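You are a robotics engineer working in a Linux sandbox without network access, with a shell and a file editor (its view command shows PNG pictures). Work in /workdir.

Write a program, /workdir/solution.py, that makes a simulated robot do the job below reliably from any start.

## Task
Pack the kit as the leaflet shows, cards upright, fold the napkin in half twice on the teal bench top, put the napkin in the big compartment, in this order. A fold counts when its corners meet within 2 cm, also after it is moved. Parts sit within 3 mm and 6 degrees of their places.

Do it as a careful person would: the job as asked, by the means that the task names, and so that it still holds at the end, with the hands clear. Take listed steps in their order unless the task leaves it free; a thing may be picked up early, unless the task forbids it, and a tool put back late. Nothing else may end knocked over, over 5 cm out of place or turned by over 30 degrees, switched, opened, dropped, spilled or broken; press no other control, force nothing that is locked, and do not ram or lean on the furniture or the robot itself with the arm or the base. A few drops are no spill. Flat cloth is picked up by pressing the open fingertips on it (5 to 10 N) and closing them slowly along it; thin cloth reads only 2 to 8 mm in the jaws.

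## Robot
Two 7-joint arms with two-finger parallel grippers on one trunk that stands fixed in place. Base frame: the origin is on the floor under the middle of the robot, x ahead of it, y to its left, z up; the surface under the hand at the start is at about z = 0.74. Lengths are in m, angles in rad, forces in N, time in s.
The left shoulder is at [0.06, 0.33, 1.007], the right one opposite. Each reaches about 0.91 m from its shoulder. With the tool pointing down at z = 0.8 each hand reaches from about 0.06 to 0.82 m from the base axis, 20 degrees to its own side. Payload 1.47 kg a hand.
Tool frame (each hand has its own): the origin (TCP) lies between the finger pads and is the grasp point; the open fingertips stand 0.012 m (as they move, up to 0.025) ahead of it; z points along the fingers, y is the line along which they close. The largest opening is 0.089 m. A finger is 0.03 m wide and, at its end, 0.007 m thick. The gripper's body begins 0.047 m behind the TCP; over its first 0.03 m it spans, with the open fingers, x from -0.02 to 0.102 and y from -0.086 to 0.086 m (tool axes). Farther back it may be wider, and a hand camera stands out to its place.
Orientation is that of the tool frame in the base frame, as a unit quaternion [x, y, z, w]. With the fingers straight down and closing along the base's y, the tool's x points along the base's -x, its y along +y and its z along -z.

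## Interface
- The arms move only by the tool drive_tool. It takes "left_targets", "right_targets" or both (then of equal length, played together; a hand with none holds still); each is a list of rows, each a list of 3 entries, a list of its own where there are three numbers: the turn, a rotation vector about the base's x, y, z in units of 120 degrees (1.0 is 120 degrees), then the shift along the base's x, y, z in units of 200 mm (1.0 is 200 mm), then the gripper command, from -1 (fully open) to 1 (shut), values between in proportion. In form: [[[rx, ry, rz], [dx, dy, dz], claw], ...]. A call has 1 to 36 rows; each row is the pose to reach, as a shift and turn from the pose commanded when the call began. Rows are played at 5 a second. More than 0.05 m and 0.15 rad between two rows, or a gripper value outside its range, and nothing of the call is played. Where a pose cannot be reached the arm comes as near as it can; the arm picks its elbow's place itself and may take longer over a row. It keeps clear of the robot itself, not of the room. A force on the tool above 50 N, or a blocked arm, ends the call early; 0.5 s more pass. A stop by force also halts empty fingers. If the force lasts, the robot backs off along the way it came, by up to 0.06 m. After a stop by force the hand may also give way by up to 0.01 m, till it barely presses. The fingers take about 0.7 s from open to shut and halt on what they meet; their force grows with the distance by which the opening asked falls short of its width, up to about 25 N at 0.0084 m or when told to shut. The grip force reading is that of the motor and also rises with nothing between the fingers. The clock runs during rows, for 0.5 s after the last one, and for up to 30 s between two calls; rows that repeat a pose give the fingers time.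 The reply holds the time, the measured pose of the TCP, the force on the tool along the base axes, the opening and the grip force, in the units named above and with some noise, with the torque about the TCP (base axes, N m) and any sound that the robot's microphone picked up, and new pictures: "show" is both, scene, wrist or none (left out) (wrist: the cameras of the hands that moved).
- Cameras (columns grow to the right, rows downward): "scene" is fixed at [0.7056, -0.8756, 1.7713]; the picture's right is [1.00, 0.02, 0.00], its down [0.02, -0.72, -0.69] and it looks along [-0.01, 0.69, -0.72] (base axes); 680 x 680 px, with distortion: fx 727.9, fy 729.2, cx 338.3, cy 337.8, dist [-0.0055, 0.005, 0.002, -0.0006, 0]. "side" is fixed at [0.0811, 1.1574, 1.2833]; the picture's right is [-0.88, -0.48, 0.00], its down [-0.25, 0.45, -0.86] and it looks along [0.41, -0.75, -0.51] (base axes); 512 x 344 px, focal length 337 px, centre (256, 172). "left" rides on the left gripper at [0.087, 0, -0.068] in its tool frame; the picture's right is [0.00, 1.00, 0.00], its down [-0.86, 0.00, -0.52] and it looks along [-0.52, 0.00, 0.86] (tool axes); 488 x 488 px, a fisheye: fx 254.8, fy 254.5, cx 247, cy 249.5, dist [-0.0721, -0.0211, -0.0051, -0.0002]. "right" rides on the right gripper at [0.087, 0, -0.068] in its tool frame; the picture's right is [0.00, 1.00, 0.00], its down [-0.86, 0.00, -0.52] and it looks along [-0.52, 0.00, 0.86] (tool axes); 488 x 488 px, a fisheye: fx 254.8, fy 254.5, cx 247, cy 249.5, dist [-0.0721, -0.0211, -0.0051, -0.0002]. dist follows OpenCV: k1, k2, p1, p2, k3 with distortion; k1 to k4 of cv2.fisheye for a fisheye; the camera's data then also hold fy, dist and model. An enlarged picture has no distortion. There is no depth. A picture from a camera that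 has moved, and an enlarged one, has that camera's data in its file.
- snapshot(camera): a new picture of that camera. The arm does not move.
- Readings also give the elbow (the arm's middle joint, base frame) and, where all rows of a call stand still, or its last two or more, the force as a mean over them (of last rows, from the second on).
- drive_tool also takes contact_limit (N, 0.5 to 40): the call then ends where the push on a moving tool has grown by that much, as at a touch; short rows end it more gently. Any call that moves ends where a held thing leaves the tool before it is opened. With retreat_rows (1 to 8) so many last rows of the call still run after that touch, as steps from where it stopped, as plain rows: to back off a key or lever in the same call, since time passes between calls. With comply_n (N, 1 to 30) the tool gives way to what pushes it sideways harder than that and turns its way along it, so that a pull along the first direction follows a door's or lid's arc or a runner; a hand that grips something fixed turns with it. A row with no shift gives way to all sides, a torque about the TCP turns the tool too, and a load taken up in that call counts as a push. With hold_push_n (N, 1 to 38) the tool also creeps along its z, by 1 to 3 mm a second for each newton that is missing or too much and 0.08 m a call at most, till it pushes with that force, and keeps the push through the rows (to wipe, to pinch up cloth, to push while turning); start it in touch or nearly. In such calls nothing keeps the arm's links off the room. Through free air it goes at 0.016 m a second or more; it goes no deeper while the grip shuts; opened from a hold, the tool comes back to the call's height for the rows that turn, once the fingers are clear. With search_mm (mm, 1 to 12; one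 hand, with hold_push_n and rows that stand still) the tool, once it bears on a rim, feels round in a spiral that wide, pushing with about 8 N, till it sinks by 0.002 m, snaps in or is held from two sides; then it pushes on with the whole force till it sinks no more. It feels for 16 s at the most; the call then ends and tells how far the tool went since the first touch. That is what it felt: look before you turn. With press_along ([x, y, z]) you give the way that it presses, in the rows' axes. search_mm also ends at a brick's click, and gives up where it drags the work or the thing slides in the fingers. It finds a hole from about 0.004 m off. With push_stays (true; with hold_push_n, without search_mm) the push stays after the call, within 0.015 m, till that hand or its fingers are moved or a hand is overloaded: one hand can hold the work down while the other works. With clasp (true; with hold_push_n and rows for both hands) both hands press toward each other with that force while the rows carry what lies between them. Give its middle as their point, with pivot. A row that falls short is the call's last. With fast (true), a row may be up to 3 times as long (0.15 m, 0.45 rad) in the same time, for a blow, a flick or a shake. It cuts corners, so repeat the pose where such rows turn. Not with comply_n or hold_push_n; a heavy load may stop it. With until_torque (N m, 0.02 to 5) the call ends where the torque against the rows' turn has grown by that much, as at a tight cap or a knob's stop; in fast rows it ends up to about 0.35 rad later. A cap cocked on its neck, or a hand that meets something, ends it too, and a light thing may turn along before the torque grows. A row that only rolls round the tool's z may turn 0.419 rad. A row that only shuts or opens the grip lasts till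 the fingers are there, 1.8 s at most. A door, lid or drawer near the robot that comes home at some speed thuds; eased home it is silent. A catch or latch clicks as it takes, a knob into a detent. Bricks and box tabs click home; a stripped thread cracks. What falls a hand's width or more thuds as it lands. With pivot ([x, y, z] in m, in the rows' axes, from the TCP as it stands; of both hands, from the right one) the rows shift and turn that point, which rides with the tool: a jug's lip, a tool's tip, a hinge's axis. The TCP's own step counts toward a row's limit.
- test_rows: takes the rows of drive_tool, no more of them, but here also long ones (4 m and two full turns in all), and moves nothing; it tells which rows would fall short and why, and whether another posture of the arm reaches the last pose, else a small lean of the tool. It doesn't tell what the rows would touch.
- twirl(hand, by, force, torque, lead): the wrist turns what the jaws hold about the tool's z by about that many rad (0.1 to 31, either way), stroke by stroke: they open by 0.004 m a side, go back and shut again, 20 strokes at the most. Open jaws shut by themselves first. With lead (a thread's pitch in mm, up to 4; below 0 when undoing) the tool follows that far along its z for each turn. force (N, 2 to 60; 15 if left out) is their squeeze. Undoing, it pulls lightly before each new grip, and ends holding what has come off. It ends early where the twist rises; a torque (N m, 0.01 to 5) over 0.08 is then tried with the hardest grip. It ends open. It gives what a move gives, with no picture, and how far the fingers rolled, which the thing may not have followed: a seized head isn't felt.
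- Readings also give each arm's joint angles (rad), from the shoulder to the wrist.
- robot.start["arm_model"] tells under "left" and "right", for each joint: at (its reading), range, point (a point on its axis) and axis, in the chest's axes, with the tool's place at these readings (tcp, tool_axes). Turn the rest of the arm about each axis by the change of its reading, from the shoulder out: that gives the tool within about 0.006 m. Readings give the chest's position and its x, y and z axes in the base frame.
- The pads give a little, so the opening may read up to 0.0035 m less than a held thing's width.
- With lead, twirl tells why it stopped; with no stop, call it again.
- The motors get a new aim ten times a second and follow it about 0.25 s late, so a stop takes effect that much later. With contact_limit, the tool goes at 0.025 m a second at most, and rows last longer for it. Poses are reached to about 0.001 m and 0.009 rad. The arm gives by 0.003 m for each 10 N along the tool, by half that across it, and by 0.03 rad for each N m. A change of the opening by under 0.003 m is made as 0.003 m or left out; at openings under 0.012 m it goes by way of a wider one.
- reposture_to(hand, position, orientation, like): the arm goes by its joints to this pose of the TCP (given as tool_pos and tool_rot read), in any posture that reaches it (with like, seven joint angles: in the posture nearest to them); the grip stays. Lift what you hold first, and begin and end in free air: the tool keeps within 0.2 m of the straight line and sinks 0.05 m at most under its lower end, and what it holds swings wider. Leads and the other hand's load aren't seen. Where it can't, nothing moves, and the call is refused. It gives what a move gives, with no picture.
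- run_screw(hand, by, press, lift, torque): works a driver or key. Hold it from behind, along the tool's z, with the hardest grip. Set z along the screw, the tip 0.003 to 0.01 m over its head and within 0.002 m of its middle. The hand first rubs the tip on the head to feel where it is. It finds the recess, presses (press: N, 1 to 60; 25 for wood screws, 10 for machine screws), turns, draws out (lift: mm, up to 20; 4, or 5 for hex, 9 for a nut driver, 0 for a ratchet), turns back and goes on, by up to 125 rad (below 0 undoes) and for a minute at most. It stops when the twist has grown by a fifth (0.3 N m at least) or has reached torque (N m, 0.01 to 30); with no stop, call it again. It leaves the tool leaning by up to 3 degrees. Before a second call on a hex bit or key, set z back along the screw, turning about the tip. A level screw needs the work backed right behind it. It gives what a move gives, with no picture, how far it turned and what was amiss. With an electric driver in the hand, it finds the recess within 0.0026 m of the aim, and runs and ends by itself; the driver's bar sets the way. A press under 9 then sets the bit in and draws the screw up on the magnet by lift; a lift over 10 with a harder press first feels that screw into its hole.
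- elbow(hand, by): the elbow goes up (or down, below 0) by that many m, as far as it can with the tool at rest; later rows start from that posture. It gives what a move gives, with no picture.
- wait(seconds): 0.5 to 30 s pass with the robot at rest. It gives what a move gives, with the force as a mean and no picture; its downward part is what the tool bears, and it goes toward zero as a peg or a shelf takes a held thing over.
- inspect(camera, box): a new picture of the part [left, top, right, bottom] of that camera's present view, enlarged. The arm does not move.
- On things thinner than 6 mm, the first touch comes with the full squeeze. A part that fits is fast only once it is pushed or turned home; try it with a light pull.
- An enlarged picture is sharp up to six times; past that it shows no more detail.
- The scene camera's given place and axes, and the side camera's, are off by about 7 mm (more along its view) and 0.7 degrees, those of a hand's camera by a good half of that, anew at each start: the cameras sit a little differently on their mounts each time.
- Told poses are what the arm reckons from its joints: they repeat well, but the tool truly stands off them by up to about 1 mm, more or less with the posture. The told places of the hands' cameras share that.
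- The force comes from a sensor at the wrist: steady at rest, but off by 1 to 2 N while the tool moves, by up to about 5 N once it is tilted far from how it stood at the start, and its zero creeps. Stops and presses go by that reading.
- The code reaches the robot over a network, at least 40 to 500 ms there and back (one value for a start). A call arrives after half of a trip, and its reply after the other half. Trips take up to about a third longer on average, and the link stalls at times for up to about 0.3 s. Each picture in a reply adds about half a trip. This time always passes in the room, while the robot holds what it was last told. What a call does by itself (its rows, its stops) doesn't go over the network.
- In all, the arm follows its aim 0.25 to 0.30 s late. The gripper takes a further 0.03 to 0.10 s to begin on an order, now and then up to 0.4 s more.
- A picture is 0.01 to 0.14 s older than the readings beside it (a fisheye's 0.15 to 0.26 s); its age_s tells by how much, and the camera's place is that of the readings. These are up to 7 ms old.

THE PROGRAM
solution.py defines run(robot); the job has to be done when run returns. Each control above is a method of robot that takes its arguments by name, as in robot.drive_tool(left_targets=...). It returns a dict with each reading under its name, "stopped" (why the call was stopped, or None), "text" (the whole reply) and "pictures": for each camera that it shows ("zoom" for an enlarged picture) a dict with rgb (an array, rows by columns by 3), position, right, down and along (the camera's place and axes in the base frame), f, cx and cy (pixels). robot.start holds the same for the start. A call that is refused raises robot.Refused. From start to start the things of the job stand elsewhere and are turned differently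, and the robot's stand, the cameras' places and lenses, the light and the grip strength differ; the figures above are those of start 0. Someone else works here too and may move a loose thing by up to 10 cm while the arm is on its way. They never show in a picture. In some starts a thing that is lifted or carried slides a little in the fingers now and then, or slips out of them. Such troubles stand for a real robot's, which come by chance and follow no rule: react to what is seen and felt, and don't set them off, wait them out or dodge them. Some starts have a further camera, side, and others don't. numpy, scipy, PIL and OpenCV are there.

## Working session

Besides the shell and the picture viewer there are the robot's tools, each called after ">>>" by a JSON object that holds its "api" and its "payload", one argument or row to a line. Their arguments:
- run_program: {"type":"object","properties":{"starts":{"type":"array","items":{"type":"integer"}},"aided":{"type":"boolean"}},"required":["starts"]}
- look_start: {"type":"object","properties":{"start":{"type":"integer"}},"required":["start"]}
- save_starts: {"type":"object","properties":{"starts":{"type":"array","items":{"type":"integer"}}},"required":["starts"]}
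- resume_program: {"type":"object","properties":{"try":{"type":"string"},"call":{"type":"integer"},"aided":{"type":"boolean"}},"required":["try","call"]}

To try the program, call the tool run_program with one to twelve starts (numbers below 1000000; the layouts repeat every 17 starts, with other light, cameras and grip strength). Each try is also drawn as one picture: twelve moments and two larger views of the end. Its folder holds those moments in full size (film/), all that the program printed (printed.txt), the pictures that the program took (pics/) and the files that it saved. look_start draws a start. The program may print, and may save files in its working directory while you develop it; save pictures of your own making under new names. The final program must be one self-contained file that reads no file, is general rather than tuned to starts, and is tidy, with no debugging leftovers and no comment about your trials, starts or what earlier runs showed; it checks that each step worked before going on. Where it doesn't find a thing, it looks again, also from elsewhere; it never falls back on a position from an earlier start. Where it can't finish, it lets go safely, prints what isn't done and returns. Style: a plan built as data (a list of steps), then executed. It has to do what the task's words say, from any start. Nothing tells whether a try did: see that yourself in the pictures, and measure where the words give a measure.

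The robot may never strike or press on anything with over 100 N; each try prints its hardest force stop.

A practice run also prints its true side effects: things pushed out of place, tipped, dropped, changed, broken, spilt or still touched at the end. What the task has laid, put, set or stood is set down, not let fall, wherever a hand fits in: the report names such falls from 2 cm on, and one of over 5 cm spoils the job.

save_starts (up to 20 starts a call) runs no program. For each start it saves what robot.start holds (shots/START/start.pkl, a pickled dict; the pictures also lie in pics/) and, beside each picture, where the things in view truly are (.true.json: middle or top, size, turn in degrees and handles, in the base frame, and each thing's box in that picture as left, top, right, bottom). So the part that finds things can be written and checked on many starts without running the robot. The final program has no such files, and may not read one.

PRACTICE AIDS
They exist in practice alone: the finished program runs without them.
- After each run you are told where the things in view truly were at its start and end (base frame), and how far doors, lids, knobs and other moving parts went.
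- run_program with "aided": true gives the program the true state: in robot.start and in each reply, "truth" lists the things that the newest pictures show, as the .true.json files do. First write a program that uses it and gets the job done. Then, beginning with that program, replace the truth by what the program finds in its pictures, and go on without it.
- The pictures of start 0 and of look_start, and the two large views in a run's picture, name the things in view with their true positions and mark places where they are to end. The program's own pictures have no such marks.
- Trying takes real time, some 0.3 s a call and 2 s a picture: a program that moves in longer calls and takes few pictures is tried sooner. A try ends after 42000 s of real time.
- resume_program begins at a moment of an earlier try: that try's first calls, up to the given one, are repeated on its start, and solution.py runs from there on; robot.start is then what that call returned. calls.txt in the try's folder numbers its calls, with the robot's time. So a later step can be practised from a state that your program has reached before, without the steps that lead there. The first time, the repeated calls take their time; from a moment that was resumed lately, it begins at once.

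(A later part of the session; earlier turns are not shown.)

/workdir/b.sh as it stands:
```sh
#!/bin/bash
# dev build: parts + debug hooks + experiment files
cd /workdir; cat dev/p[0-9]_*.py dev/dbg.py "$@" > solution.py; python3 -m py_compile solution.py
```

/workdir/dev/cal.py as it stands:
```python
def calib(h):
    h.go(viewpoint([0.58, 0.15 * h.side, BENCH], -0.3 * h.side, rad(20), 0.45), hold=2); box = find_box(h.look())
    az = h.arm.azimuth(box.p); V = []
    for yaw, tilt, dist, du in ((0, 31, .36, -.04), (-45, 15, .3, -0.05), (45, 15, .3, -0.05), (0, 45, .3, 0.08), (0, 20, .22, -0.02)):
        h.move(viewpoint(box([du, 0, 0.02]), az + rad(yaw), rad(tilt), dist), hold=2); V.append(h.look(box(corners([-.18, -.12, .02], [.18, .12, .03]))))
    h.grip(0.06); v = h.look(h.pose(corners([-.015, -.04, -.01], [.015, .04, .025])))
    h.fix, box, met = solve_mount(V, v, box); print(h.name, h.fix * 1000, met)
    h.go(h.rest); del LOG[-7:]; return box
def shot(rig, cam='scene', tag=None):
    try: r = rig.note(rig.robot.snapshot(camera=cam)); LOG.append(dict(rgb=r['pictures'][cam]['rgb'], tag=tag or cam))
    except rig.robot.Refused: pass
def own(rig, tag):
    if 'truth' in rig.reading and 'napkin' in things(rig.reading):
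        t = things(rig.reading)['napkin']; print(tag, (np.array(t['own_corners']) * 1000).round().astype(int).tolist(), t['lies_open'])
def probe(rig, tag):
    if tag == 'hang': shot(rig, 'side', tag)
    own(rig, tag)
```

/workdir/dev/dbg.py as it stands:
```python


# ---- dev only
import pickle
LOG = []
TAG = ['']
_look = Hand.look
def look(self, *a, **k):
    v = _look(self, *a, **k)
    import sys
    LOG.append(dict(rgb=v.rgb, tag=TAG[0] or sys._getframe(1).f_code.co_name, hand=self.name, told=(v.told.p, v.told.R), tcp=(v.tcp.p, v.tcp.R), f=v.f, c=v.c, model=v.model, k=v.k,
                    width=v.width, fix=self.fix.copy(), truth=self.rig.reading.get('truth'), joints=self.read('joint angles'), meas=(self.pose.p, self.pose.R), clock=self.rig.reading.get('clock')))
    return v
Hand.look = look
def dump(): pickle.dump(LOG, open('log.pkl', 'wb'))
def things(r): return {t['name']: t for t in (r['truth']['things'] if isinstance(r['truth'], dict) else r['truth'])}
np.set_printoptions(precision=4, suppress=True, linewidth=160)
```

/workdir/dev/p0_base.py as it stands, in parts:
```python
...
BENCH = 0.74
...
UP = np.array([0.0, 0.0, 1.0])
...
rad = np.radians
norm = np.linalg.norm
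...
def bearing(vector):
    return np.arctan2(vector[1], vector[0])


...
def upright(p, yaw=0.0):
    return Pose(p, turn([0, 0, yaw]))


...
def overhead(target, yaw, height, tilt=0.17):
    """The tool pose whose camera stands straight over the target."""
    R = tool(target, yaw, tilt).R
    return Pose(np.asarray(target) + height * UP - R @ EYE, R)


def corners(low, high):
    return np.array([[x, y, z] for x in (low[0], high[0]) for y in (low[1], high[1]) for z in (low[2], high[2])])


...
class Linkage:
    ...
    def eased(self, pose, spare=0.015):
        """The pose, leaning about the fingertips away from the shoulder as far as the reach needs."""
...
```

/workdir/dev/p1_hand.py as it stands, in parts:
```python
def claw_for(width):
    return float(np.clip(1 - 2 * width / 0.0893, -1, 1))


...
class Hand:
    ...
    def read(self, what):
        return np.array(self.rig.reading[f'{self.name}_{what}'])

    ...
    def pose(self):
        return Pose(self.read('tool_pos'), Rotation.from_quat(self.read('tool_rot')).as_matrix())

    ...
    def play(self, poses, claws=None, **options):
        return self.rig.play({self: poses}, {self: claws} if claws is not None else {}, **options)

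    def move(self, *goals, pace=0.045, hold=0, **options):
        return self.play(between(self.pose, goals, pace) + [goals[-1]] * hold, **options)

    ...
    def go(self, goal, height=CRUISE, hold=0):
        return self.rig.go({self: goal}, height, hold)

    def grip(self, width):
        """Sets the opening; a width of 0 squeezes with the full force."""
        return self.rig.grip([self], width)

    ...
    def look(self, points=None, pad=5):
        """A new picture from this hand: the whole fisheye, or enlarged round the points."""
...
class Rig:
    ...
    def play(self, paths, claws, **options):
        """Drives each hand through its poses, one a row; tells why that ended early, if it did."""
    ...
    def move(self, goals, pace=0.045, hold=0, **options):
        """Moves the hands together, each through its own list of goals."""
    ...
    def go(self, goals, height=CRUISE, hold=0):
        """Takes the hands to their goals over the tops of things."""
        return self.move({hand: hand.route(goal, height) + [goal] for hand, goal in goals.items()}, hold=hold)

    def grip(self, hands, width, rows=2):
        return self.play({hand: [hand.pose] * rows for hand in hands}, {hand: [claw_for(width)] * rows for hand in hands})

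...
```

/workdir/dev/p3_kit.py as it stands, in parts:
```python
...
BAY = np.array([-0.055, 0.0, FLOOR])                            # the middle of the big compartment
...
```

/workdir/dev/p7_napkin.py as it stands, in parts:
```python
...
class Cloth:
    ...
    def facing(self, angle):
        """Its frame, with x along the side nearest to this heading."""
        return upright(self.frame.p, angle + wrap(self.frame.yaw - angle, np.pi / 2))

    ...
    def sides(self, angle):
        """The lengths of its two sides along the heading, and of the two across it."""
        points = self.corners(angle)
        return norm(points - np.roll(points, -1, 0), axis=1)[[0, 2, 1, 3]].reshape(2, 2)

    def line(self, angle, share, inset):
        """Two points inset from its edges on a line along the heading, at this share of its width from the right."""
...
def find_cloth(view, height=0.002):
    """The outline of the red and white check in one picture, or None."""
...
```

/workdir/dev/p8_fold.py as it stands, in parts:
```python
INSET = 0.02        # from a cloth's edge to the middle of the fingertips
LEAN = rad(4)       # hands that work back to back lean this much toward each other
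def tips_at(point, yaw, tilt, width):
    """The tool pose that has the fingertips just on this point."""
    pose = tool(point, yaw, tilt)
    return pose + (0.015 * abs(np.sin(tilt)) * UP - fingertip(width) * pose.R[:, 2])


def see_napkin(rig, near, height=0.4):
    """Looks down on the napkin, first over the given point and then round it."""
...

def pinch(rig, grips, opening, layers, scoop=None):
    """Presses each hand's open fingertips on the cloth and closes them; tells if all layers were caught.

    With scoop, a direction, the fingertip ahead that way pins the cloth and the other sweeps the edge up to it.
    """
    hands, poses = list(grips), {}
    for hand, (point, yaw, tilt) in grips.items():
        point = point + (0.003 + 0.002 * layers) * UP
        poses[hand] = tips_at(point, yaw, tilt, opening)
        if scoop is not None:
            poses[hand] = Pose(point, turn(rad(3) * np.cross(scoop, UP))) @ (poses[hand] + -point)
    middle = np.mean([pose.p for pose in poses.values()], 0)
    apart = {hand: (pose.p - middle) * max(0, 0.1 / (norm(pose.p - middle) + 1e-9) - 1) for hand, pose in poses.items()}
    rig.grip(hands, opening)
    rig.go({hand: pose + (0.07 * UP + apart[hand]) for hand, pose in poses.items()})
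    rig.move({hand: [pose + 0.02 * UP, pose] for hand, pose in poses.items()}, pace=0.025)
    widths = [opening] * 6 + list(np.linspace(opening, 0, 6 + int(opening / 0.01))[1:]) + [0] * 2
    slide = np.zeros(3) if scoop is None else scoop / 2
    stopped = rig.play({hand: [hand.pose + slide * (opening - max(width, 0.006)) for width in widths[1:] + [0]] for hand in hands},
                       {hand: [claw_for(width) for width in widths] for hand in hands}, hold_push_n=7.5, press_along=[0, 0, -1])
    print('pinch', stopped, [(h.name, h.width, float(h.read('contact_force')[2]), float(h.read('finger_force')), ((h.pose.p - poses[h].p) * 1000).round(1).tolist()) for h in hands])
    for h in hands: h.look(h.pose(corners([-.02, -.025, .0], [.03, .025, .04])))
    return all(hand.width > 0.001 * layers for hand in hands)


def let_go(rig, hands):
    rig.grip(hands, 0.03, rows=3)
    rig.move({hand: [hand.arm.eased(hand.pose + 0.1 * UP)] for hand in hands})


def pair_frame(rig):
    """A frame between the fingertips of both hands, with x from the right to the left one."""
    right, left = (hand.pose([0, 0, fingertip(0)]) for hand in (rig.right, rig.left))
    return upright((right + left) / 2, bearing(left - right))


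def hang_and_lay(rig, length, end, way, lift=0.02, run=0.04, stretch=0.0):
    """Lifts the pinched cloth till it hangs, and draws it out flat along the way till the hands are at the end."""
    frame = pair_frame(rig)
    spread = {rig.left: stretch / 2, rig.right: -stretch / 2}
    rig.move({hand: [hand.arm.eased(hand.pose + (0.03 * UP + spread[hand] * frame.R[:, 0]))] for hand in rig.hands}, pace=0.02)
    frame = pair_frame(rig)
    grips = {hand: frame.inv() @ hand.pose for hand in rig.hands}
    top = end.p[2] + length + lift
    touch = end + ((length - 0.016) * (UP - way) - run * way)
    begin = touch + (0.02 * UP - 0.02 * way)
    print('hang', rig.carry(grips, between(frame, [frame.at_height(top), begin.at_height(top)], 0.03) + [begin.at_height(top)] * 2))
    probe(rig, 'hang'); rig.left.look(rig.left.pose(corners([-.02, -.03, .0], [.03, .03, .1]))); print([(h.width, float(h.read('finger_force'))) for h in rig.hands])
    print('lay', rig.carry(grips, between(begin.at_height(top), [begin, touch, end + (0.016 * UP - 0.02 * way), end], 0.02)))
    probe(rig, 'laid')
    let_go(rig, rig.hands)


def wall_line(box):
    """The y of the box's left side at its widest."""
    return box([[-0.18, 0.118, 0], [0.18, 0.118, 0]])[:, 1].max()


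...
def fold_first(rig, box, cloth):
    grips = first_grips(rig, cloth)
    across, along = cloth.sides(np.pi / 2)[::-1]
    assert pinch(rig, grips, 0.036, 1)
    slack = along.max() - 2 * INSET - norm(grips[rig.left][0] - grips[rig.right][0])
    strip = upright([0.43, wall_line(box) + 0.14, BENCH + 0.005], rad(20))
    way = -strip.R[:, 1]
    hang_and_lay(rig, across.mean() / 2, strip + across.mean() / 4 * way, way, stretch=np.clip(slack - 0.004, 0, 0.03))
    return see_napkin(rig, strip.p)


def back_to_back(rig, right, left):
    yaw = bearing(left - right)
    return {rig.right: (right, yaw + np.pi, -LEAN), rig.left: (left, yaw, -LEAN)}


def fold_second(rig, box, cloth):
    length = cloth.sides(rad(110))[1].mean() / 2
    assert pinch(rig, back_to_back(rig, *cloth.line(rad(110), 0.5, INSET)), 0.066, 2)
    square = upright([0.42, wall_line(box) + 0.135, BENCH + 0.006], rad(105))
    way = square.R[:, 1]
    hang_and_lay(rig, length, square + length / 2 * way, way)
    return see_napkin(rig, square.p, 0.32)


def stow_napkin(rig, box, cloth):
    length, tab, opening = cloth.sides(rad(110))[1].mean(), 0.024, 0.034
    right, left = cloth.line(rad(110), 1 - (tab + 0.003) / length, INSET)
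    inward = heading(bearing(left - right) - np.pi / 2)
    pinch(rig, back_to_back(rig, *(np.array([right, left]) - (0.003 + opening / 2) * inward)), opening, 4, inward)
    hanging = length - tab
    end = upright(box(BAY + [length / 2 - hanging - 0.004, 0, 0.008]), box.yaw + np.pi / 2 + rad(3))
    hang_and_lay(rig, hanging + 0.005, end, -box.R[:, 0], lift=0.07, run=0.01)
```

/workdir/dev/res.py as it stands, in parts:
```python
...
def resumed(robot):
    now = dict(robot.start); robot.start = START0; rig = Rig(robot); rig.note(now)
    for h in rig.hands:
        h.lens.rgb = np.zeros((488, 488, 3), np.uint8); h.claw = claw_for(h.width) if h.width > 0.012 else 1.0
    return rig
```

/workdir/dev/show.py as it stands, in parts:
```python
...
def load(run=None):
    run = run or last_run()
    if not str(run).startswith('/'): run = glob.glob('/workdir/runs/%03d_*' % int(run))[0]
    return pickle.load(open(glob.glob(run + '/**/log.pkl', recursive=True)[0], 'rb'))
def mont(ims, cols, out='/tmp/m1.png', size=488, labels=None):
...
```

View /tmp/m1.png

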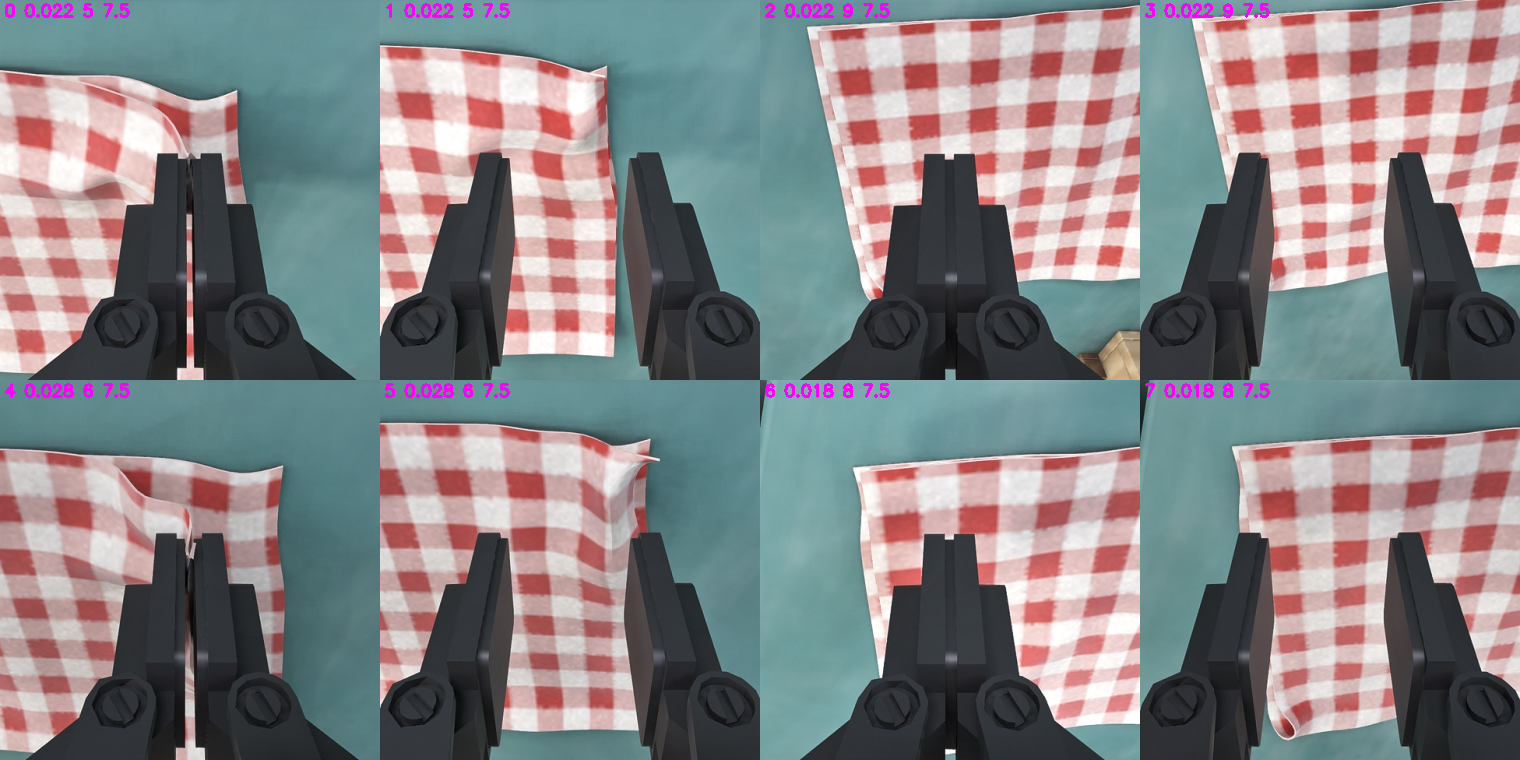

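```bash
cd /workdir; cat runs/019_start0/printed.txt | cut -c1-260; cat runs/015_start0/printed.txt | cut -c1-260; python3 - <<'E'
import sys; sys.path.insert(0,'dev')
from show import *
L=load(19); print([(i,l['tag']) for i,l in enumerate(L)])
E
```

```text
pinch None [('right', 0.0067, 7.5, 3.6, [0.1, 2.1, -0.6]), ('left', 0.0075, 7.9, 6.7, [1.6, 0.4, 0.1])]
hang None
hang [[539, 425, 791], [518, 421, 793], [516, 413, 778], [536, 404, 785]] 0.06
[(0.0027, 25.0), (0.0027, 24.9)]
lay None
laid [[448, 411, 743], [428, 409, 741], [448, 406, 741], [451, 402, 742]] 0.22
fold_second [[447, 418, 743], [426, 415, 741], [447, 413, 741], [450, 409, 742]] 0.25
[159. 165. 157. 154.] 142.6
pinch None [('right', 0.0045, 7.8, 7.7, [12.2, 7.2, -9.0]), ('left', 0.004, 8.4, 3.4, [13.3, 4.6, -8.2])]
hang None
hang [[697, 142, 820], [685, 139, 819], [682, 33, 767], [714, 41, 770]] 0.09
[(0.002, 25.3), (0.0035, 6.5)]
lay None
laid [[671, 132, 747], [639, 145, 747], [661, 31, 748], [686, 58, 769]] 0.25
stow_napkin [[678, 134, 747], [642, 144, 747], [660, 31, 750], [694, 61, 767]] 0.26
end [[678, 134, 747], [642, 144, 747], [660, 31, 750], [694, 61, 767]] 0.26
left [-0.0582  0.8308 -4.7095  3.5468 -2.5983  0.7815] 0.9596153846153846
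pinch None [(0.002, 6.8, [1.2, 0.1, -2.4])]
draw_napkin_near [[289, 510, 741], [323, 201, 741], [628, 233, 741], [589, 543, 741]] 0.92
[304. 299. 310. 306.] 60.1
pinch None [(0.002, 8.1, [1.3, 1.4, -3.0]), (0.002, 7.3, [2.0, 0.6, -2.5])]
hang None
hang [[536, 503, 770], [239, 400, 769], [234, 397, 767], [538, 485, 769]] 0.1
lay None
laid [[557, 445, 742], [259, 335, 742], [255, 335, 741], [555, 441, 741]] 0.49
fold_first [[557, 445, 742], [260, 342, 742], [257, 342, 741], [555, 441, 741]] 0.51
[310. 316. 155. 146.] 96.9
pinch None [(0.0027, 7.2, [-0.1, 1.3, -4.9]), (0.0025, 6.7, [2.0, -0.1, -4.3])]
hang None
hang [[537, 430, 779], [514, 420, 778], [560, 354, 740], [572, 358, 742]] 0.09
lay None
laid [[455, 414, 741], [443, 407, 741], [523, 326, 741], [525, 329, 741]] 0.28
fold_second [[454, 420, 741], [441, 411, 741], [528, 336, 741], [530, 340, 741]] 0.29
[150. 152. 178. 156.] 133.9
pinch None [(0.0027, 7.0, [1.5, 1.9, -8.2]), (0.0095, 6.3, [1.8, 0.2, -7.6])]
hang None
hang [[695, 136, 833], [672, 135, 765], [663, 72, 747], [719, 58, 784]] 0.1
lay None
laid [[653, 143, 747], [613, 136, 747], [662, 81, 747], [683, 59, 747]] 0.2
stow_napkin [[653, 147, 747], [612, 137, 747], [663, 83, 747], [689, 62, 747]] 0.23
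end [[653, 147, 747], [612, 137, 747], [663, 83, 747], [689, 62, 747]] 0.23
[(0, 'pinch'), (1, 'pinch'), (2, 'hang'), (3, 'hang_and_lay'), (4, 'see_napkin'), (5, 'pinch'), (6, 'pinch'), (7, 'hang'), (8, 'hang_and_lay'), (9, 'run')]
```

```bash
cd /workdir && cat > dev/e7.py <<'E'
def C4(rig): return np.array(things(rig.reading)['napkin']['own_corners'])
def trial(rig, point, yaw, ax, w, force, step):
    h = rig.left
    g = tips_at(point + 0.006 * UP, yaw, -LEAN, w)
    h.grip(w); h.go(g + 0.02 * UP, BENCH + 0.05); h.move(g, pace=0.025)
    a = C4(rig)
    widths = [w] * 6 + list(np.linspace(w, 0, 2 + int(w / step))[1:]) + [0] * 2
    s = h.play([h.pose] * len(widths), [claw_for(x) for x in widths], hold_push_n=force, press_along=[0, 0, -1])
    h.look(h.pose(corners([-.02, -.03, .0], [.04, .03, .03])))
    d = (C4(rig) - a) @ ax * 1000
    print((w, force, step), s, h.width, h.read('contact_force')[2], 'top', d[[0, 1]].round(), 'low', d[[3, 2]].round(), end=' ')
    widths = list(np.linspace(0.01, w, 6)) + [w]
    s = h.play([h.pose] * len(widths), [claw_for(x) for x in widths], hold_push_n=force, press_along=[0, 0, -1])
    h.move(h.pose + 0.02 * UP); print('left', ((C4(rig) - a) @ ax * 1000).round())
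def run(robot):
    rig = resumed(robot); L = rig.left; L.fix = np.array([-0.0582, 0.8308, -4.7095, 3.5468, -2.5983, 0.7815]) / 1000
    cloth = find_cloth(L.look()); LOG.clear(); ax = cloth.facing(rad(20)).R
    right, left = cloth.line(rad(110), 0.5, INSET)
    for w, f, st in [(0.04, 10, .006), (0.04, 14, .006), (0.04, 20, .006), (0.06, 10, .006), (0.06, 14, .006), (0.04, 14, .002), (0.04, 14, 0.02)]:
        TAG[0] = f'{w} {f} {st}'; trial(rig, left, bearing(left - right), ax[:, 0], w, f, st)
    dump()
E
./b.sh dev/cal.py dev/res.py dev/e7.py && echo ok
```

```text
ok
```

>>> {"api": "resume_program", "payload": {
  "try": "015_start0",
  "call": 46,
  "aided": true
}}

```text
start 0: the program ran to its end; ended at 243 s after 50 calls; force stops 0; side effects: pk napkin is still touched; picture: runs/022_start0/film.png
truly, at the start (base frame, m): gift box middle [0.646, 0.064, 0.758], turned -89.0 degrees; dill seed jar middle [0.852, -0.324, 0.773], turned 113.0 degrees; mustard seed jar middle [0.646, -0.213, 0.773], turned -30.0 degrees; chilli flake jar middle [0.744, -0.319, 0.773], turned -59.0 degrees; peppercorn jar middle [0.513, -0.295, 0.773], turned 111.0 degrees; garlic bulb middle [0.748, -0.182, 0.766], turned 120.0 degrees; salt pot middle [0.579, -0.267, 0.769], turned -10.0 degrees; vinegar bottle middle [0.74, -0.253, 0.793], turned 151.0 degrees; wooden tamper middle [0.379, -0.115, 0.785], turned -33.0 degrees; box divider middle [0.63, -0.123, 0.767], turned 0.0 degrees; gift card middle [0.8, -0.122, 0.773], turned 0.0 degrees; kit price ticket middle [0.899, -0.119, 0.769], turned -76.0 degrees; napkin middle [0.617, 0.405, 0.742], its own corners [[0.417, 0.49, 0.741], [0.532, 0.207, 0.741], [0.819, 0.317, 0.741], [0.699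, 0.609, 0.741]], 93% lying open; teal bench top top [0.663, 0.19, 0.74], turned -90.0 degrees; big compartment top [0.59, 0.063, 0.746], turned -89.0 degrees; cup tread middle [0.538, -0.71, 0.746], turned -90.0 degrees
truly, at the end (base frame, m): gift box middle [0.646, 0.064, 0.758], turned -89.0 degrees; dill seed jar middle [0.852, -0.324, 0.773], turned 113.0 degrees; mustard seed jar middle [0.646, -0.213, 0.773], turned -30.0 degrees; chilli flake jar middle [0.744, -0.319, 0.773], turned -59.0 degrees; peppercorn jar middle [0.513, -0.295, 0.773], turned 111.0 degrees; garlic bulb middle [0.748, -0.182, 0.766], turned 120.0 degrees; salt pot middle [0.579, -0.267, 0.769], turned -10.0 degrees; vinegar bottle middle [0.74, -0.253, 0.793], turned 151.0 degrees; wooden tamper middle [0.379, -0.115, 0.785], turned -33.0 degrees; box divider middle [0.63, -0.123, 0.767], turned 0.0 degrees; gift card middle [0.8, -0.122, 0.773], turned 0.0 degrees; kit price ticket middle [0.899, -0.119, 0.769], turned -76.0 degrees; napkin middle [0.43, 0.345, 0.745], its own corners [[0.491, 0.474, 0.741], [0.311, 0.406, 0.741], [0.295, 0.397, 0.741], [0.514, 0.465, 0.741]], 44% lying open; teal bench top top [0.663, 0.19, 0.74], turned -90.0 degrees; big compartment top [0.59, 0.063, 0.746], turned -89.0 degrees; cup tread middle [0.538, -0.71, 0.746], turned -90.0 degrees
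(0.04, 10, 0.006) None 0.002 8.3 top [-12.  20.] low [-11.  19.] left [-0. 17. 15.  1.]
(0.04, 14, 0.006) None 0.006 13.6 top [-15.  10.] low [-10.  11.] left [-6.  6.  7. -1.]
(0.04, 20, 0.006) None 0.0088 19.5 top [-11.  24.] low [-10.  24.] left [-15.   8.   7. -10.]
(0.06, 10, 0.006) None 0.0032 10.1 top [-35.  44.] low [-29.  30.] left [ 1.  1. -9.  4.]
(0.06, 14, 0.006) None 0.0027 14.1 top [-35.  43.] low [-28.  41.] left [-12.  12.  12.  -8.]
(0.04, 14, 0.002) None 0.0032 9.0 top [-22.  30.] low [-18.  24.] left [-10.  13.  10.  -7.]
(0.04, 14, 0.02) None 0.0045 12.8 top [-23.  35.] low [-22.  25.] left [-11.  12.  11. -11.]
```

```bash
cd /workdir && python3 - <<'E'
import re
s=open('dev/p8_fold.py').read()
a=s.index('def pinch('); b=s.index('def let_go')
s=s[:a]+'''def pinch(rig, grips, opening, layers):
    """Presses each hand's open fingertips on the cloth and closes them; tells if they caught it."""
    hands = list(grips)
    poses = {hand: tips_at(point + (0.003 + 0.0015 * layers) * UP, yaw, tilt, opening) for hand, (point, yaw, tilt) in grips.items()}
    middle = np.mean([pose.p for pose in poses.values()], 0)
    apart = {hand: (pose.p - middle) * max(0, 0.1 / (norm(pose.p - middle) + 1e-9) - 1) for hand, pose in poses.items()}
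    rig.grip(hands, opening)
    rig.go({hand: pose + (0.07 * UP + apart[hand]) for hand, pose in poses.items()})
    rig.move({hand: [pose + 0.02 * UP, pose] for hand, pose in poses.items()}, pace=0.025)
    widths = [opening] * 7 + list(np.linspace(opening, 0, 2 + int(opening / 0.006))[1:]) + [0] * 2
    stopped = rig.play({hand: [hand.pose] * len(widths) for hand in hands}, {hand: [claw_for(width) for width in widths] for hand in hands},
                       hold_push_n=7.5 if layers == 1 else 10, press_along=[0, 0, -1])
    print('pinch', stopped, [(h.name, h.width, float(h.read('contact_force')[2]), float(h.read('finger_force')), ((h.pose.p - poses[h].p) * 1000).round(1).tolist()) for h in hands])
    probe(rig, 'pinched')
    for h in hands: h.look(h.pose(corners([-.02, -.025, .0], [.03, .025, .04])))
    return all(hand.width > 0.001 for hand in hands)


'''+s[b:]
a=s.index('def fold_second')
s=s[:a]+'''def fold_second(rig, box, cloth):
    length = cloth.sides(rad(110))[1].mean() / 2
    assert pinch(rig, back_to_back(rig, *cloth.line(rad(110), 0.5 - 0.002 / length, INSET)), 0.04, 2)
    square = upright([0.42, wall_line(box) + 0.135, BENCH + 0.006], rad(105))
    way = -square.R[:, 1]
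    hang_and_lay(rig, length, square + length / 2 * way, way)
    return see_napkin(rig, square.p, 0.32)


def stow_napkin(rig, box, cloth):
    length, tab = cloth.sides(rad(110))[1].mean(), 0.034
    pinch(rig, back_to_back(rig, *cloth.line(rad(110), tab / length, INSET)), 0.04, 4)
    hanging = length - tab
    end = upright(box(BAY + [hanging - length / 2 + 0.004, 0, 0.008]), box.yaw + np.pi / 2 + rad(3))
    hang_and_lay(rig, hanging + 0.005, end, box.R[:, 0], lift=0.07, run=0.01)
'''
print(open('dev/p8_fold.py').read()[a-10:][:0])
open('/tmp/p8new.py','w').write(s)
E
grep -n "way = " dev/p8_fold.py; python3 - <<'E'
import numpy as np
# which way does the old fold 2 lay, and which side is share 0?
yaw=np.radians(105); print('square y axis', -np.sin(yaw), np.cos(yaw))
E
```

```text
118:    way = -strip.R[:, 1]
132:    way = square.R[:, 1]
square y axis -0.9659258262890683 -0.25881904510252085
```

```bash
cd /workdir && python3 - <<'E'
s=open('/tmp/p8new.py').read()
s=s.replace("way = -square.R[:, 1]","way = square.R[:, 1]").replace("rad(110), tab / length","rad(110), 1 - tab / length")
s=s.replace("[hanging - length / 2 + 0.004, 0, 0.008]","[length / 2 - hanging + 0.012, 0, 0.008]").replace("end, box.R[:, 0], lift","end, -box.R[:, 0], lift")
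open('dev/p8_fold.py','w').write(s)
E
cat > dev/e8.py <<'E'
def run(robot):
    rig = resumed(robot); L, R = rig.left, rig.right; L.fix = np.array([-0.0582, 0.8308, -4.7095, 3.5468, -2.5983, 0.7815]) / 1000
    box = upright([0.646, 0.064, BENCH], rad(1))
    try:
        cloth = find_cloth(L.look())
        for step in (fold_second, stow_napkin):
            cloth = step(rig, box, cloth); own(rig, step.__name__)
            if cloth: print((cloth.sides(0) * 1000).round().ravel(), rig.reading['clock'])
        R.go(R.rest); L.go(overhead(box(BAY), -0.4, 0.3), hold=3); L.look(); own(rig, 'end')
    finally: dump()
E
./b.sh dev/cal.py dev/res.py dev/e8.py && echo ok
```

```text
ok
```

>>> {"api": "resume_program", "payload": {
  "try": "015_start0",
  "call": 46,
  "aided": true
}}

```text
start 0: the program ran to its end; ended at 187 s after 34 calls; force stops 0; side effects: none; picture: runs/023_start0/film.png
truly, at the start (base frame, m): gift box middle [0.646, 0.064, 0.758], turned -89.0 degrees; dill seed jar middle [0.852, -0.324, 0.773], turned 113.0 degrees; mustard seed jar middle [0.646, -0.213, 0.773], turned -30.0 degrees; chilli flake jar middle [0.744, -0.319, 0.773], turned -59.0 degrees; peppercorn jar middle [0.513, -0.295, 0.773], turned 111.0 degrees; garlic bulb middle [0.748, -0.182, 0.766], turned 120.0 degrees; salt pot middle [0.579, -0.267, 0.769], turned -10.0 degrees; vinegar bottle middle [0.74, -0.253, 0.793], turned 151.0 degrees; wooden tamper middle [0.379, -0.115, 0.785], turned -33.0 degrees; box divider middle [0.63, -0.123, 0.767], turned 0.0 degrees; gift card middle [0.8, -0.122, 0.773], turned 0.0 degrees; kit price ticket middle [0.899, -0.119, 0.769], turned -76.0 degrees; napkin middle [0.617, 0.405, 0.742],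 its own corners [[0.417, 0.49, 0.741], [0.532, 0.207, 0.741], [0.819, 0.317, 0.741], [0.699, 0.609, 0.741]], 93% lying open; teal bench top top [0.663, 0.19, 0.74], turned -90.0 degrees; big compartment top [0.59, 0.063, 0.746], turned -89.0 degrees; cup tread middle [0.538, -0.71, 0.746], turned -90.0 degrees
truly, at the end (base frame, m): gift box middle [0.646, 0.064, 0.758], turned -89.0 degrees; dill seed jar middle [0.852, -0.324, 0.773], turned 113.0 degrees; mustard seed jar middle [0.646, -0.213, 0.773], turned -30.0 degrees; chilli flake jar middle [0.744, -0.319, 0.773], turned -59.0 degrees; peppercorn jar middle [0.513, -0.295, 0.773], turned 111.0 degrees; garlic bulb middle [0.748, -0.182, 0.766], turned 120.0 degrees; salt pot middle [0.579, -0.267, 0.769], turned -10.0 degrees; vinegar bottle middle [0.74, -0.253, 0.793], turned 151.0 degrees; wooden tamper middle [0.379, -0.115, 0.785], turned -33.0 degrees; box divider middle [0.63, -0.123, 0.767], turned 0.0 degrees; gift card middle [0.8, -0.122, 0.773], turned 0.0 degrees; kit price ticket middle [0.899, -0.119, 0.769], turned -76.0 degrees; napkin middle [0.625, 0.044, 0.758], its own corners [[0.655, 0.138, 0.748], [0.679, 0.154, 0.747], [0.682, 0.08, 0.747], [0.701, -0.015, 0.757]], 30% lying open; teal bench top top [0.663, 0.19, 0.74], turned -90.0 degrees; big compartment top [0.59, 0.063, 0.746], turned -89.0 degrees; divider rack middle [0.685, -0.123, 0.748], turned 0.0 degrees
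pinch None [('right', 0.0065, 10.7, 6.5, [1.4, 3.0, -3.5]), ('left', 0.0092, 11.0, 24.5, [2.9, 0.6, -2.9])]
pinched [[545, 439, 742], [277, 351, 742], [272, 351, 741], [543, 436, 741]] 0.46
hang None
hang [[528, 432, 789], [523, 425, 778], [519, 299, 741], [564, 327, 741]] 0.08
[(0.0088, 23.6), (0.0025, 24.9)]
lay None
laid [[456, 406, 741], [440, 409, 741], [506, 302, 741], [521, 302, 762]] 0.29
fold_second [[455, 407, 741], [440, 409, 741], [506, 302, 741], [524, 303, 761]] 0.31
[172. 159. 178. 160.] 143.3
pinch None [('right', 0.0065, 9.4, 4.1, [2.8, 2.2, -5.9]), ('left', 0.0095, 6.7, 24.0, [1.2, 0.1, -5.6])]
pinched [[439, 404, 741], [417, 411, 741], [506, 303, 741], [509, 305, 761]] 0.28
hang None
hang [[708, 134, 856], [699, 163, 789], [688, 65, 747], [717, -8, 803]] 0.09
[(0.0095, 23.7), (0.0025, 24.9)]
lay None
laid [[655, 134, 747], [679, 154, 747], [683, 80, 747], [697, -14, 758]] 0.28
stow_napkin [[655, 138, 748], [679, 154, 747], [682, 80, 747], [701, -15, 757]] 0.3
end [[655, 138, 748], [679, 154, 747], [682, 80, 747], [701, -15, 757]] 0.3
```

```bash
cd /workdir && python3 dev/show.py - "range(1,11)" 5 320
```

```text
(no output)
```

View /tmp/m1.png

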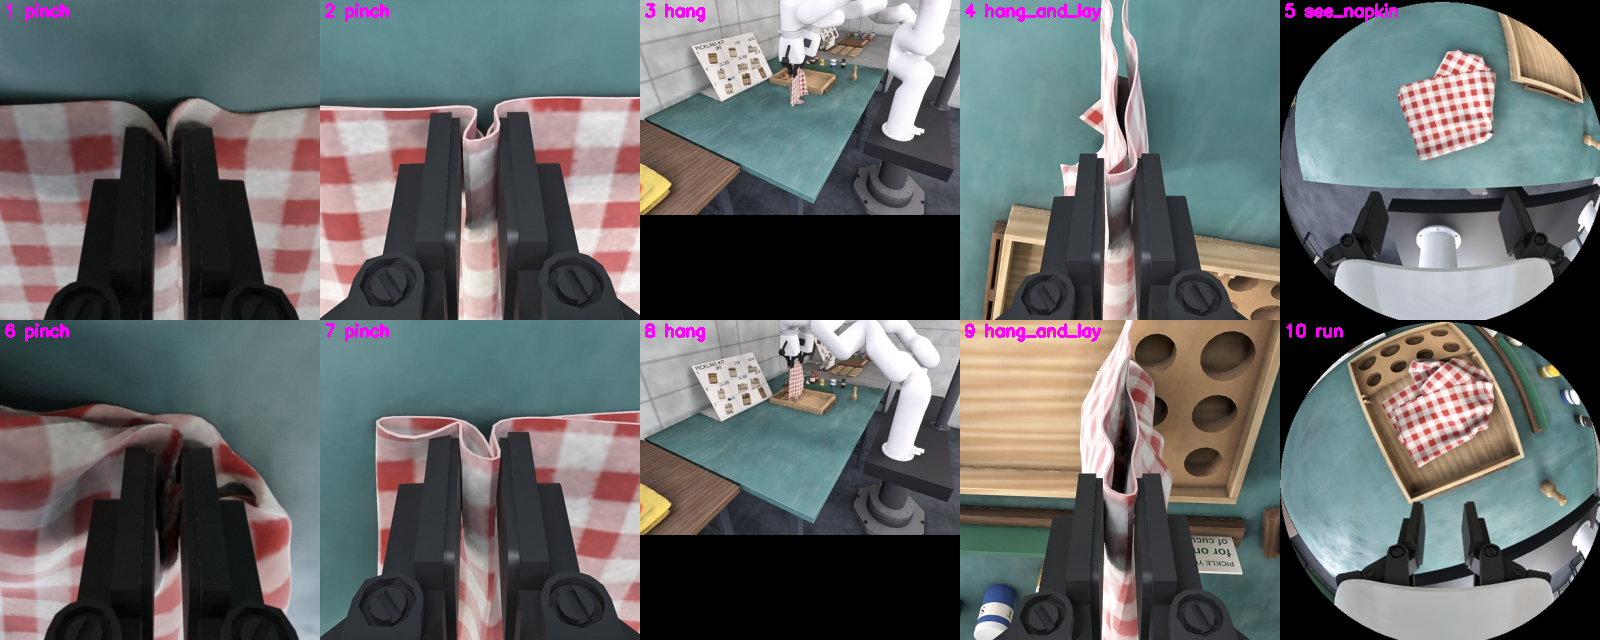

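```bash
cd /workdir && sed -i 's/INSET)), 0.04, 2)/INSET)), 0.062, 2)/; s/INSET)), 0.04, 4)/INSET)), 0.062, 4)/; s/\[1\].mean(), 0.034/[1].mean(), 0.044/' dev/p8_fold.py && ./b.sh dev/cal.py dev/res.py dev/e8.py && echo ok
```

```text
ok
```

>>> {"api": "resume_program", "payload": {
  "try": "015_start0",
  "call": 46,
  "aided": true
}}

```text
start 0: the program ran to its end; ended at 178 s after 34 calls; force stops 0; side effects: none; picture: runs/024_start0/film.png
truly, at the start (base frame, m): gift box middle [0.646, 0.064, 0.758], turned -89.0 degrees; dill seed jar middle [0.852, -0.324, 0.773], turned 113.0 degrees; mustard seed jar middle [0.646, -0.213, 0.773], turned -30.0 degrees; chilli flake jar middle [0.744, -0.319, 0.773], turned -59.0 degrees; peppercorn jar middle [0.513, -0.295, 0.773], turned 111.0 degrees; garlic bulb middle [0.748, -0.182, 0.766], turned 120.0 degrees; salt pot middle [0.579, -0.267, 0.769], turned -10.0 degrees; vinegar bottle middle [0.74, -0.253, 0.793], turned 151.0 degrees; wooden tamper middle [0.379, -0.115, 0.785], turned -33.0 degrees; box divider middle [0.63, -0.123, 0.767], turned 0.0 degrees; gift card middle [0.8, -0.122, 0.773], turned 0.0 degrees; kit price ticket middle [0.899, -0.119, 0.769], turned -76.0 degrees; napkin middle [0.617, 0.405, 0.742], its own corners [[0.417, 0.49, 0.741], [0.532, 0.207, 0.741], [0.819, 0.317, 0.741], [0.699, 0.609, 0.741]], 93% lying open; teal bench top top [0.663, 0.19, 0.74], turned -90.0 degrees; big compartment top [0.59, 0.063, 0.746], turned -89.0 degrees; cup tread middle [0.538, -0.71, 0.746], turned -90.0 degrees
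truly, at the end (base frame, m): gift box middle [0.646, 0.064, 0.758], turned -89.0 degrees; dill seed jar middle [0.852, -0.324, 0.773], turned 113.0 degrees; mustard seed jar middle [0.646, -0.213, 0.773], turned -30.0 degrees; chilli flake jar middle [0.744, -0.319, 0.773], turned -59.0 degrees; peppercorn jar middle [0.513, -0.295, 0.773], turned 111.0 degrees; garlic bulb middle [0.748, -0.182, 0.766], turned 120.0 degrees; salt pot middle [0.579, -0.267, 0.769], turned -10.0 degrees; vinegar bottle middle [0.74, -0.253, 0.793], turned 151.0 degrees; wooden tamper middle [0.379, -0.115, 0.785], turned -33.0 degrees; box divider middle [0.63, -0.123, 0.767], turned 0.0 degrees; gift card middle [0.8, -0.122, 0.773], turned 0.0 degrees; kit price ticket middle [0.899, -0.119, 0.769], turned -76.0 degrees; napkin middle [0.593, 0.07, 0.753], its own corners [[0.641, 0.161, 0.75], [0.639, 0.154, 0.747], [0.657, 0.148, 0.747], [0.641, 0.158, 0.749]], 21% lying open; teal bench top top [0.663, 0.19, 0.74], turned -90.0 degrees; big compartment top [0.59, 0.063, 0.746], turned -89.0 degrees; divider rack middle [0.685, -0.123, 0.748], turned 0.0 degrees
pinch None [('right', 0.0027, 10.2, 25.1, [0.5, 2.1, -0.6]), ('left', 0.0107, 11.2, 23.8, [2.2, 1.0, 0.4])]
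pinched [[535, 440, 742], [287, 350, 742], [283, 350, 741], [535, 436, 741]] 0.43
hang None
hang [[534, 432, 791], [517, 424, 790], [524, 411, 776], [534, 429, 789]] 0.06
[(0.0107, 23.2), (0.0027, 24.9)]
lay None
laid [[455, 409, 744], [445, 406, 741], [467, 397, 741], [457, 406, 743]] 0.24
fold_second [[453, 416, 744], [442, 412, 741], [466, 405, 741], [454, 413, 743]] 0.26
[160. 159. 157. 161.] 137.4
pinch None [('right', 0.0045, 11.2, 25.1, [-0.0, 3.1, -2.0]), ('left', 0.0073, 5.2, 19.4, [2.9, 0.9, -1.5])]
pinched [[421, 414, 744], [419, 409, 741], [441, 405, 741], [423, 411, 743]] 0.19
hang None
hang [[703, 153, 863], [693, 146, 860], [695, 136, 846], [698, 151, 861]] 0.06
[(0.0067, 17.5), (0.004, 25.0)]
lay None
laid [[639, 159, 750], [638, 153, 747], [655, 146, 747], [639, 156, 749]] 0.18
stow_napkin [[641, 161, 750], [639, 154, 747], [657, 148, 747], [641, 158, 749]] 0.21
end [[641, 161, 750], [639, 154, 747], [657, 148, 747], [641, 158, 749]] 0.21
```

```bash
cd /workdir && python3 dev/show.py - "range(1,11)" 5 320
```

```text
(no output)
```

View /tmp/m1.png

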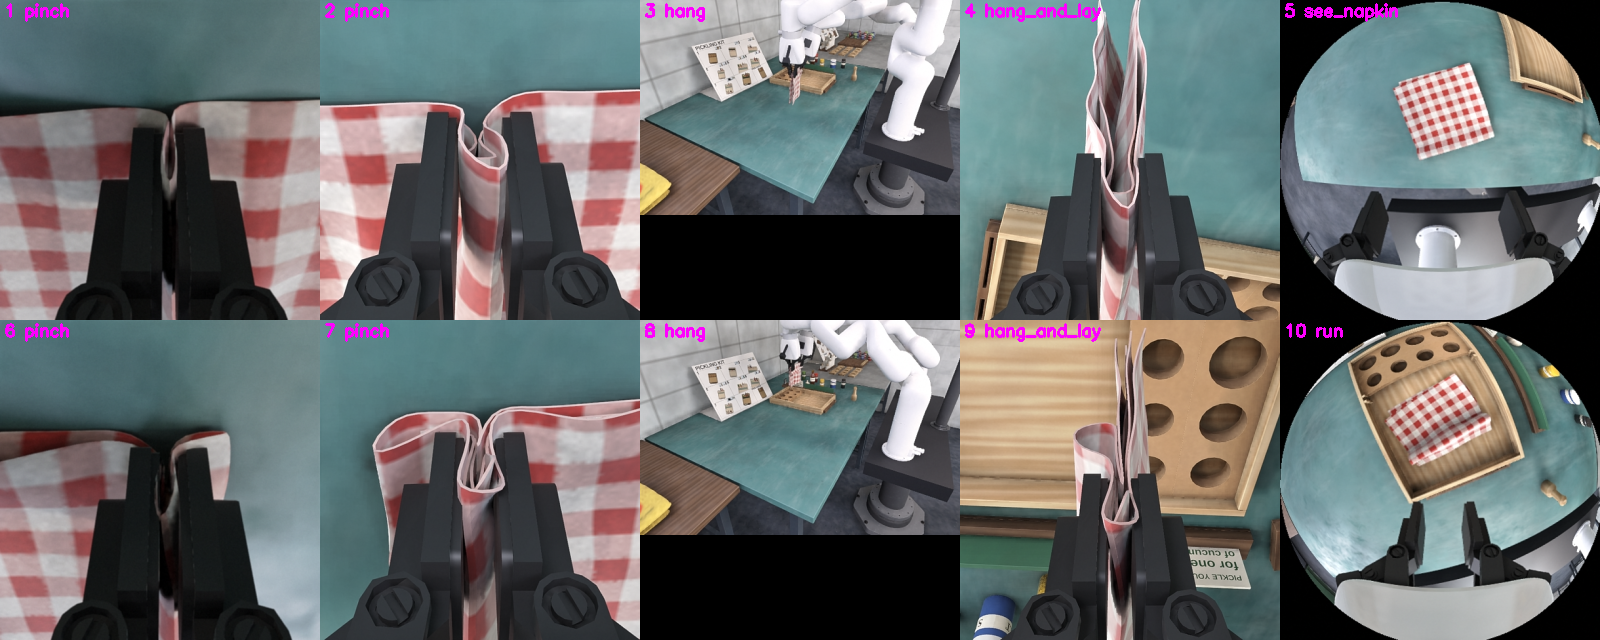

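```bash
cd /workdir && python3 - <<'E'
import sys; sys.path.insert(0,'dev')
from show import *
A=load(24); B=load(23)
ims=[A[2]['rgb'],A[7]['rgb'],A[4]['rgb'],B[2]['rgb']]
print([i.shape for i in ims],[l['f'] for l in (A[2],A[7],A[4],B[2])])
mont([i[60:420,60:420] if i.shape[0]<600 else i[100:600,100:600] for i in ims],4,size=440)
E
```

```text
[(488, 488, 3), (488, 488, 3), (488, 488, 3), (488, 488, 3)] [array([750.4, 750.4]), array([750.4, 750.4]), array([623.1, 623.1]), array([750.4, 750.4])]
```

View /tmp/m1.png

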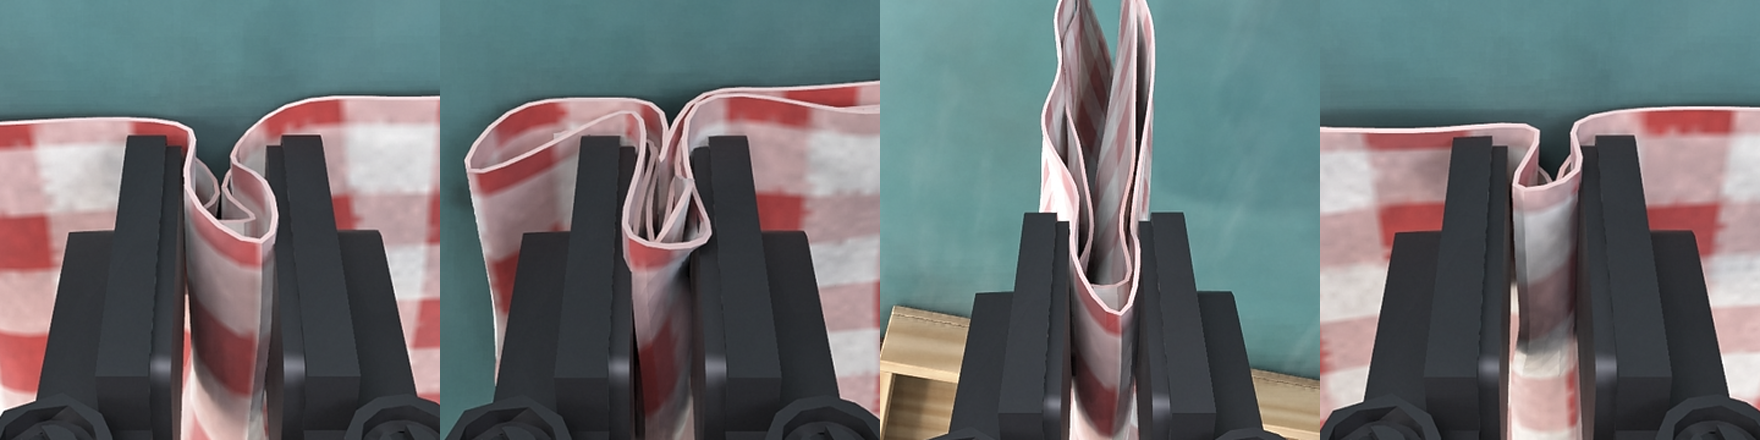

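```bash
cd /workdir && python3 - <<'E'
s=open('dev/p8_fold.py').read()
a=s.index('def pinch('); b=s.index('def pair_frame')
s=s[:a]+'''def press_and_slide(rig, hands, start, end, force, shift=np.zeros(3)):
    """Presses the fingertips on the cloth and slowly changes the opening, while the hands move by the shift."""
    shares = np.concatenate([np.zeros(7), np.linspace(0, 1, 2 + int(abs(end - start) / 0.006))[1:], np.ones(4 * (end == 0))])
    claws = [claw_for(start + share * (end - start)) for share in shares]
    stopped = rig.play({hand: [hand.pose + share * shift for share in shares] for hand in hands}, {hand: claws for hand in hands},
                       hold_push_n=force, press_along=[0, 0, -1])
    print('slide', stopped, [(h.name, h.width, float(h.read('contact_force')[2]), float(h.read('finger_force'))) for h in hands])
    probe(rig, 'slid')
    for h in hands: h.look(h.pose(corners([-.02, -.025, .0], [.03, .025, .04])))


def pinch(rig, grips, opening, layers, aside=None):
    """Presses each hand's open fingertips on the cloth and closes them; tells if they caught it.

    A pleat that stands stiffly between the pads lets its inner layers slip, so it is gathered anew a little aside.
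    """
    hands, force = list(grips), 7.5 if layers == 1 else 10
    poses = {hand: tips_at(point + (0.003 + 0.0015 * layers) * UP, yaw, tilt, opening) for hand, (point, yaw, tilt) in grips.items()}
    middle = np.mean([pose.p for pose in poses.values()], 0)
    apart = {hand: (pose.p - middle) * max(0, 0.1 / (norm(pose.p - middle) + 1e-9) - 1) for hand, pose in poses.items()}
    rig.grip(hands, opening)
    rig.go({hand: pose + (0.07 * UP + apart[hand]) for hand, pose in poses.items()})
    rig.move({hand: [pose + 0.02 * UP, pose] for hand, pose in poses.items()}, pace=0.025)
    press_and_slide(rig, hands, opening, 0, force)
    for _ in range(2 * (layers > 1)):
        for hand in hands:
            if hand.width > 0.004 + 0.001 * layers:
                pose = hand.pose
                hand.play([pose + 0.002 * UP] * 2 + [pose + 0.008 * UP] * 2 + [pose + (0.008 * UP + 0.006 * aside)] * 2
                          + [pose + (0.004 * UP + 0.006 * aside)], [claw_for(width) for width in [0.015] * 4 + [0.027] * 3])
                press_and_slide(rig, [hand], 0.027, 0, force)
    return all(hand.width > 0.001 for hand in hands)


def let_go(rig, hands):
    rig.grip(hands, 0.03, rows=3)
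    rig.move({hand: [hand.arm.eased(hand.pose + 0.1 * UP)] for hand in hands})


'''+s[b:]
s=s.replace("    probe(rig, 'laid')\n    let_go(rig, rig.hands)\n","    probe(rig, 'laid')\n")
s=s.replace("0.004, 0, 0.03))\n    return","0.004, 0, 0.03))\n    let_go(rig, rig.hands)\n    return")
a=s.index('def fold_second')
s=s[:a]+'''def fold_second(rig, box, cloth):
    length = cloth.sides(rad(110))[1].mean() / 2
    assert pinch(rig, back_to_back(rig, *cloth.line(rad(110), 0.5 - SHIFT / 2 / length, INSET)), 0.054, 2, cloth.facing(rad(20)).R[:, 0])
    square = upright([0.42, wall_line(box) + 0.135, BENCH + 0.006], rad(105))
    way = square.R[:, 1]
    hang_and_lay(rig, length, square + length / 2 * way, way)
    let_go(rig, rig.hands)
    return see_napkin(rig, square.p, 0.32)


def stow_napkin(rig, box, cloth):
    length, tab, opening = cloth.sides(rad(110))[1].mean(), 0.041, 0.056
    pinch(rig, back_to_back(rig, *cloth.line(rad(110), 1 - tab / length, INSET)), opening, 4, cloth.facing(rad(20)).R[:, 0])
    hanging, way = length - tab - opening / 2, -box.R[:, 0]
    end = upright(box(BAY + [length / 2 - hanging, 0, 0.008]), box.yaw + np.pi / 2 + rad(3))
    hang_and_lay(rig, hanging + 0.015, end, way, lift=0.08, run=0.01)
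    press_and_slide(rig, rig.hands, 0.005, opening, 6, opening / 2 * way)
    rig.move({hand: [hand.arm.eased(hand.pose + 0.1 * UP)] for hand in rig.hands})
SHIFT = 0.0
'''
open('dev/p8_fold.py','w').write(s)
E
./b.sh dev/cal.py dev/res.py dev/e8.py && echo ok
```

```text
ok
```

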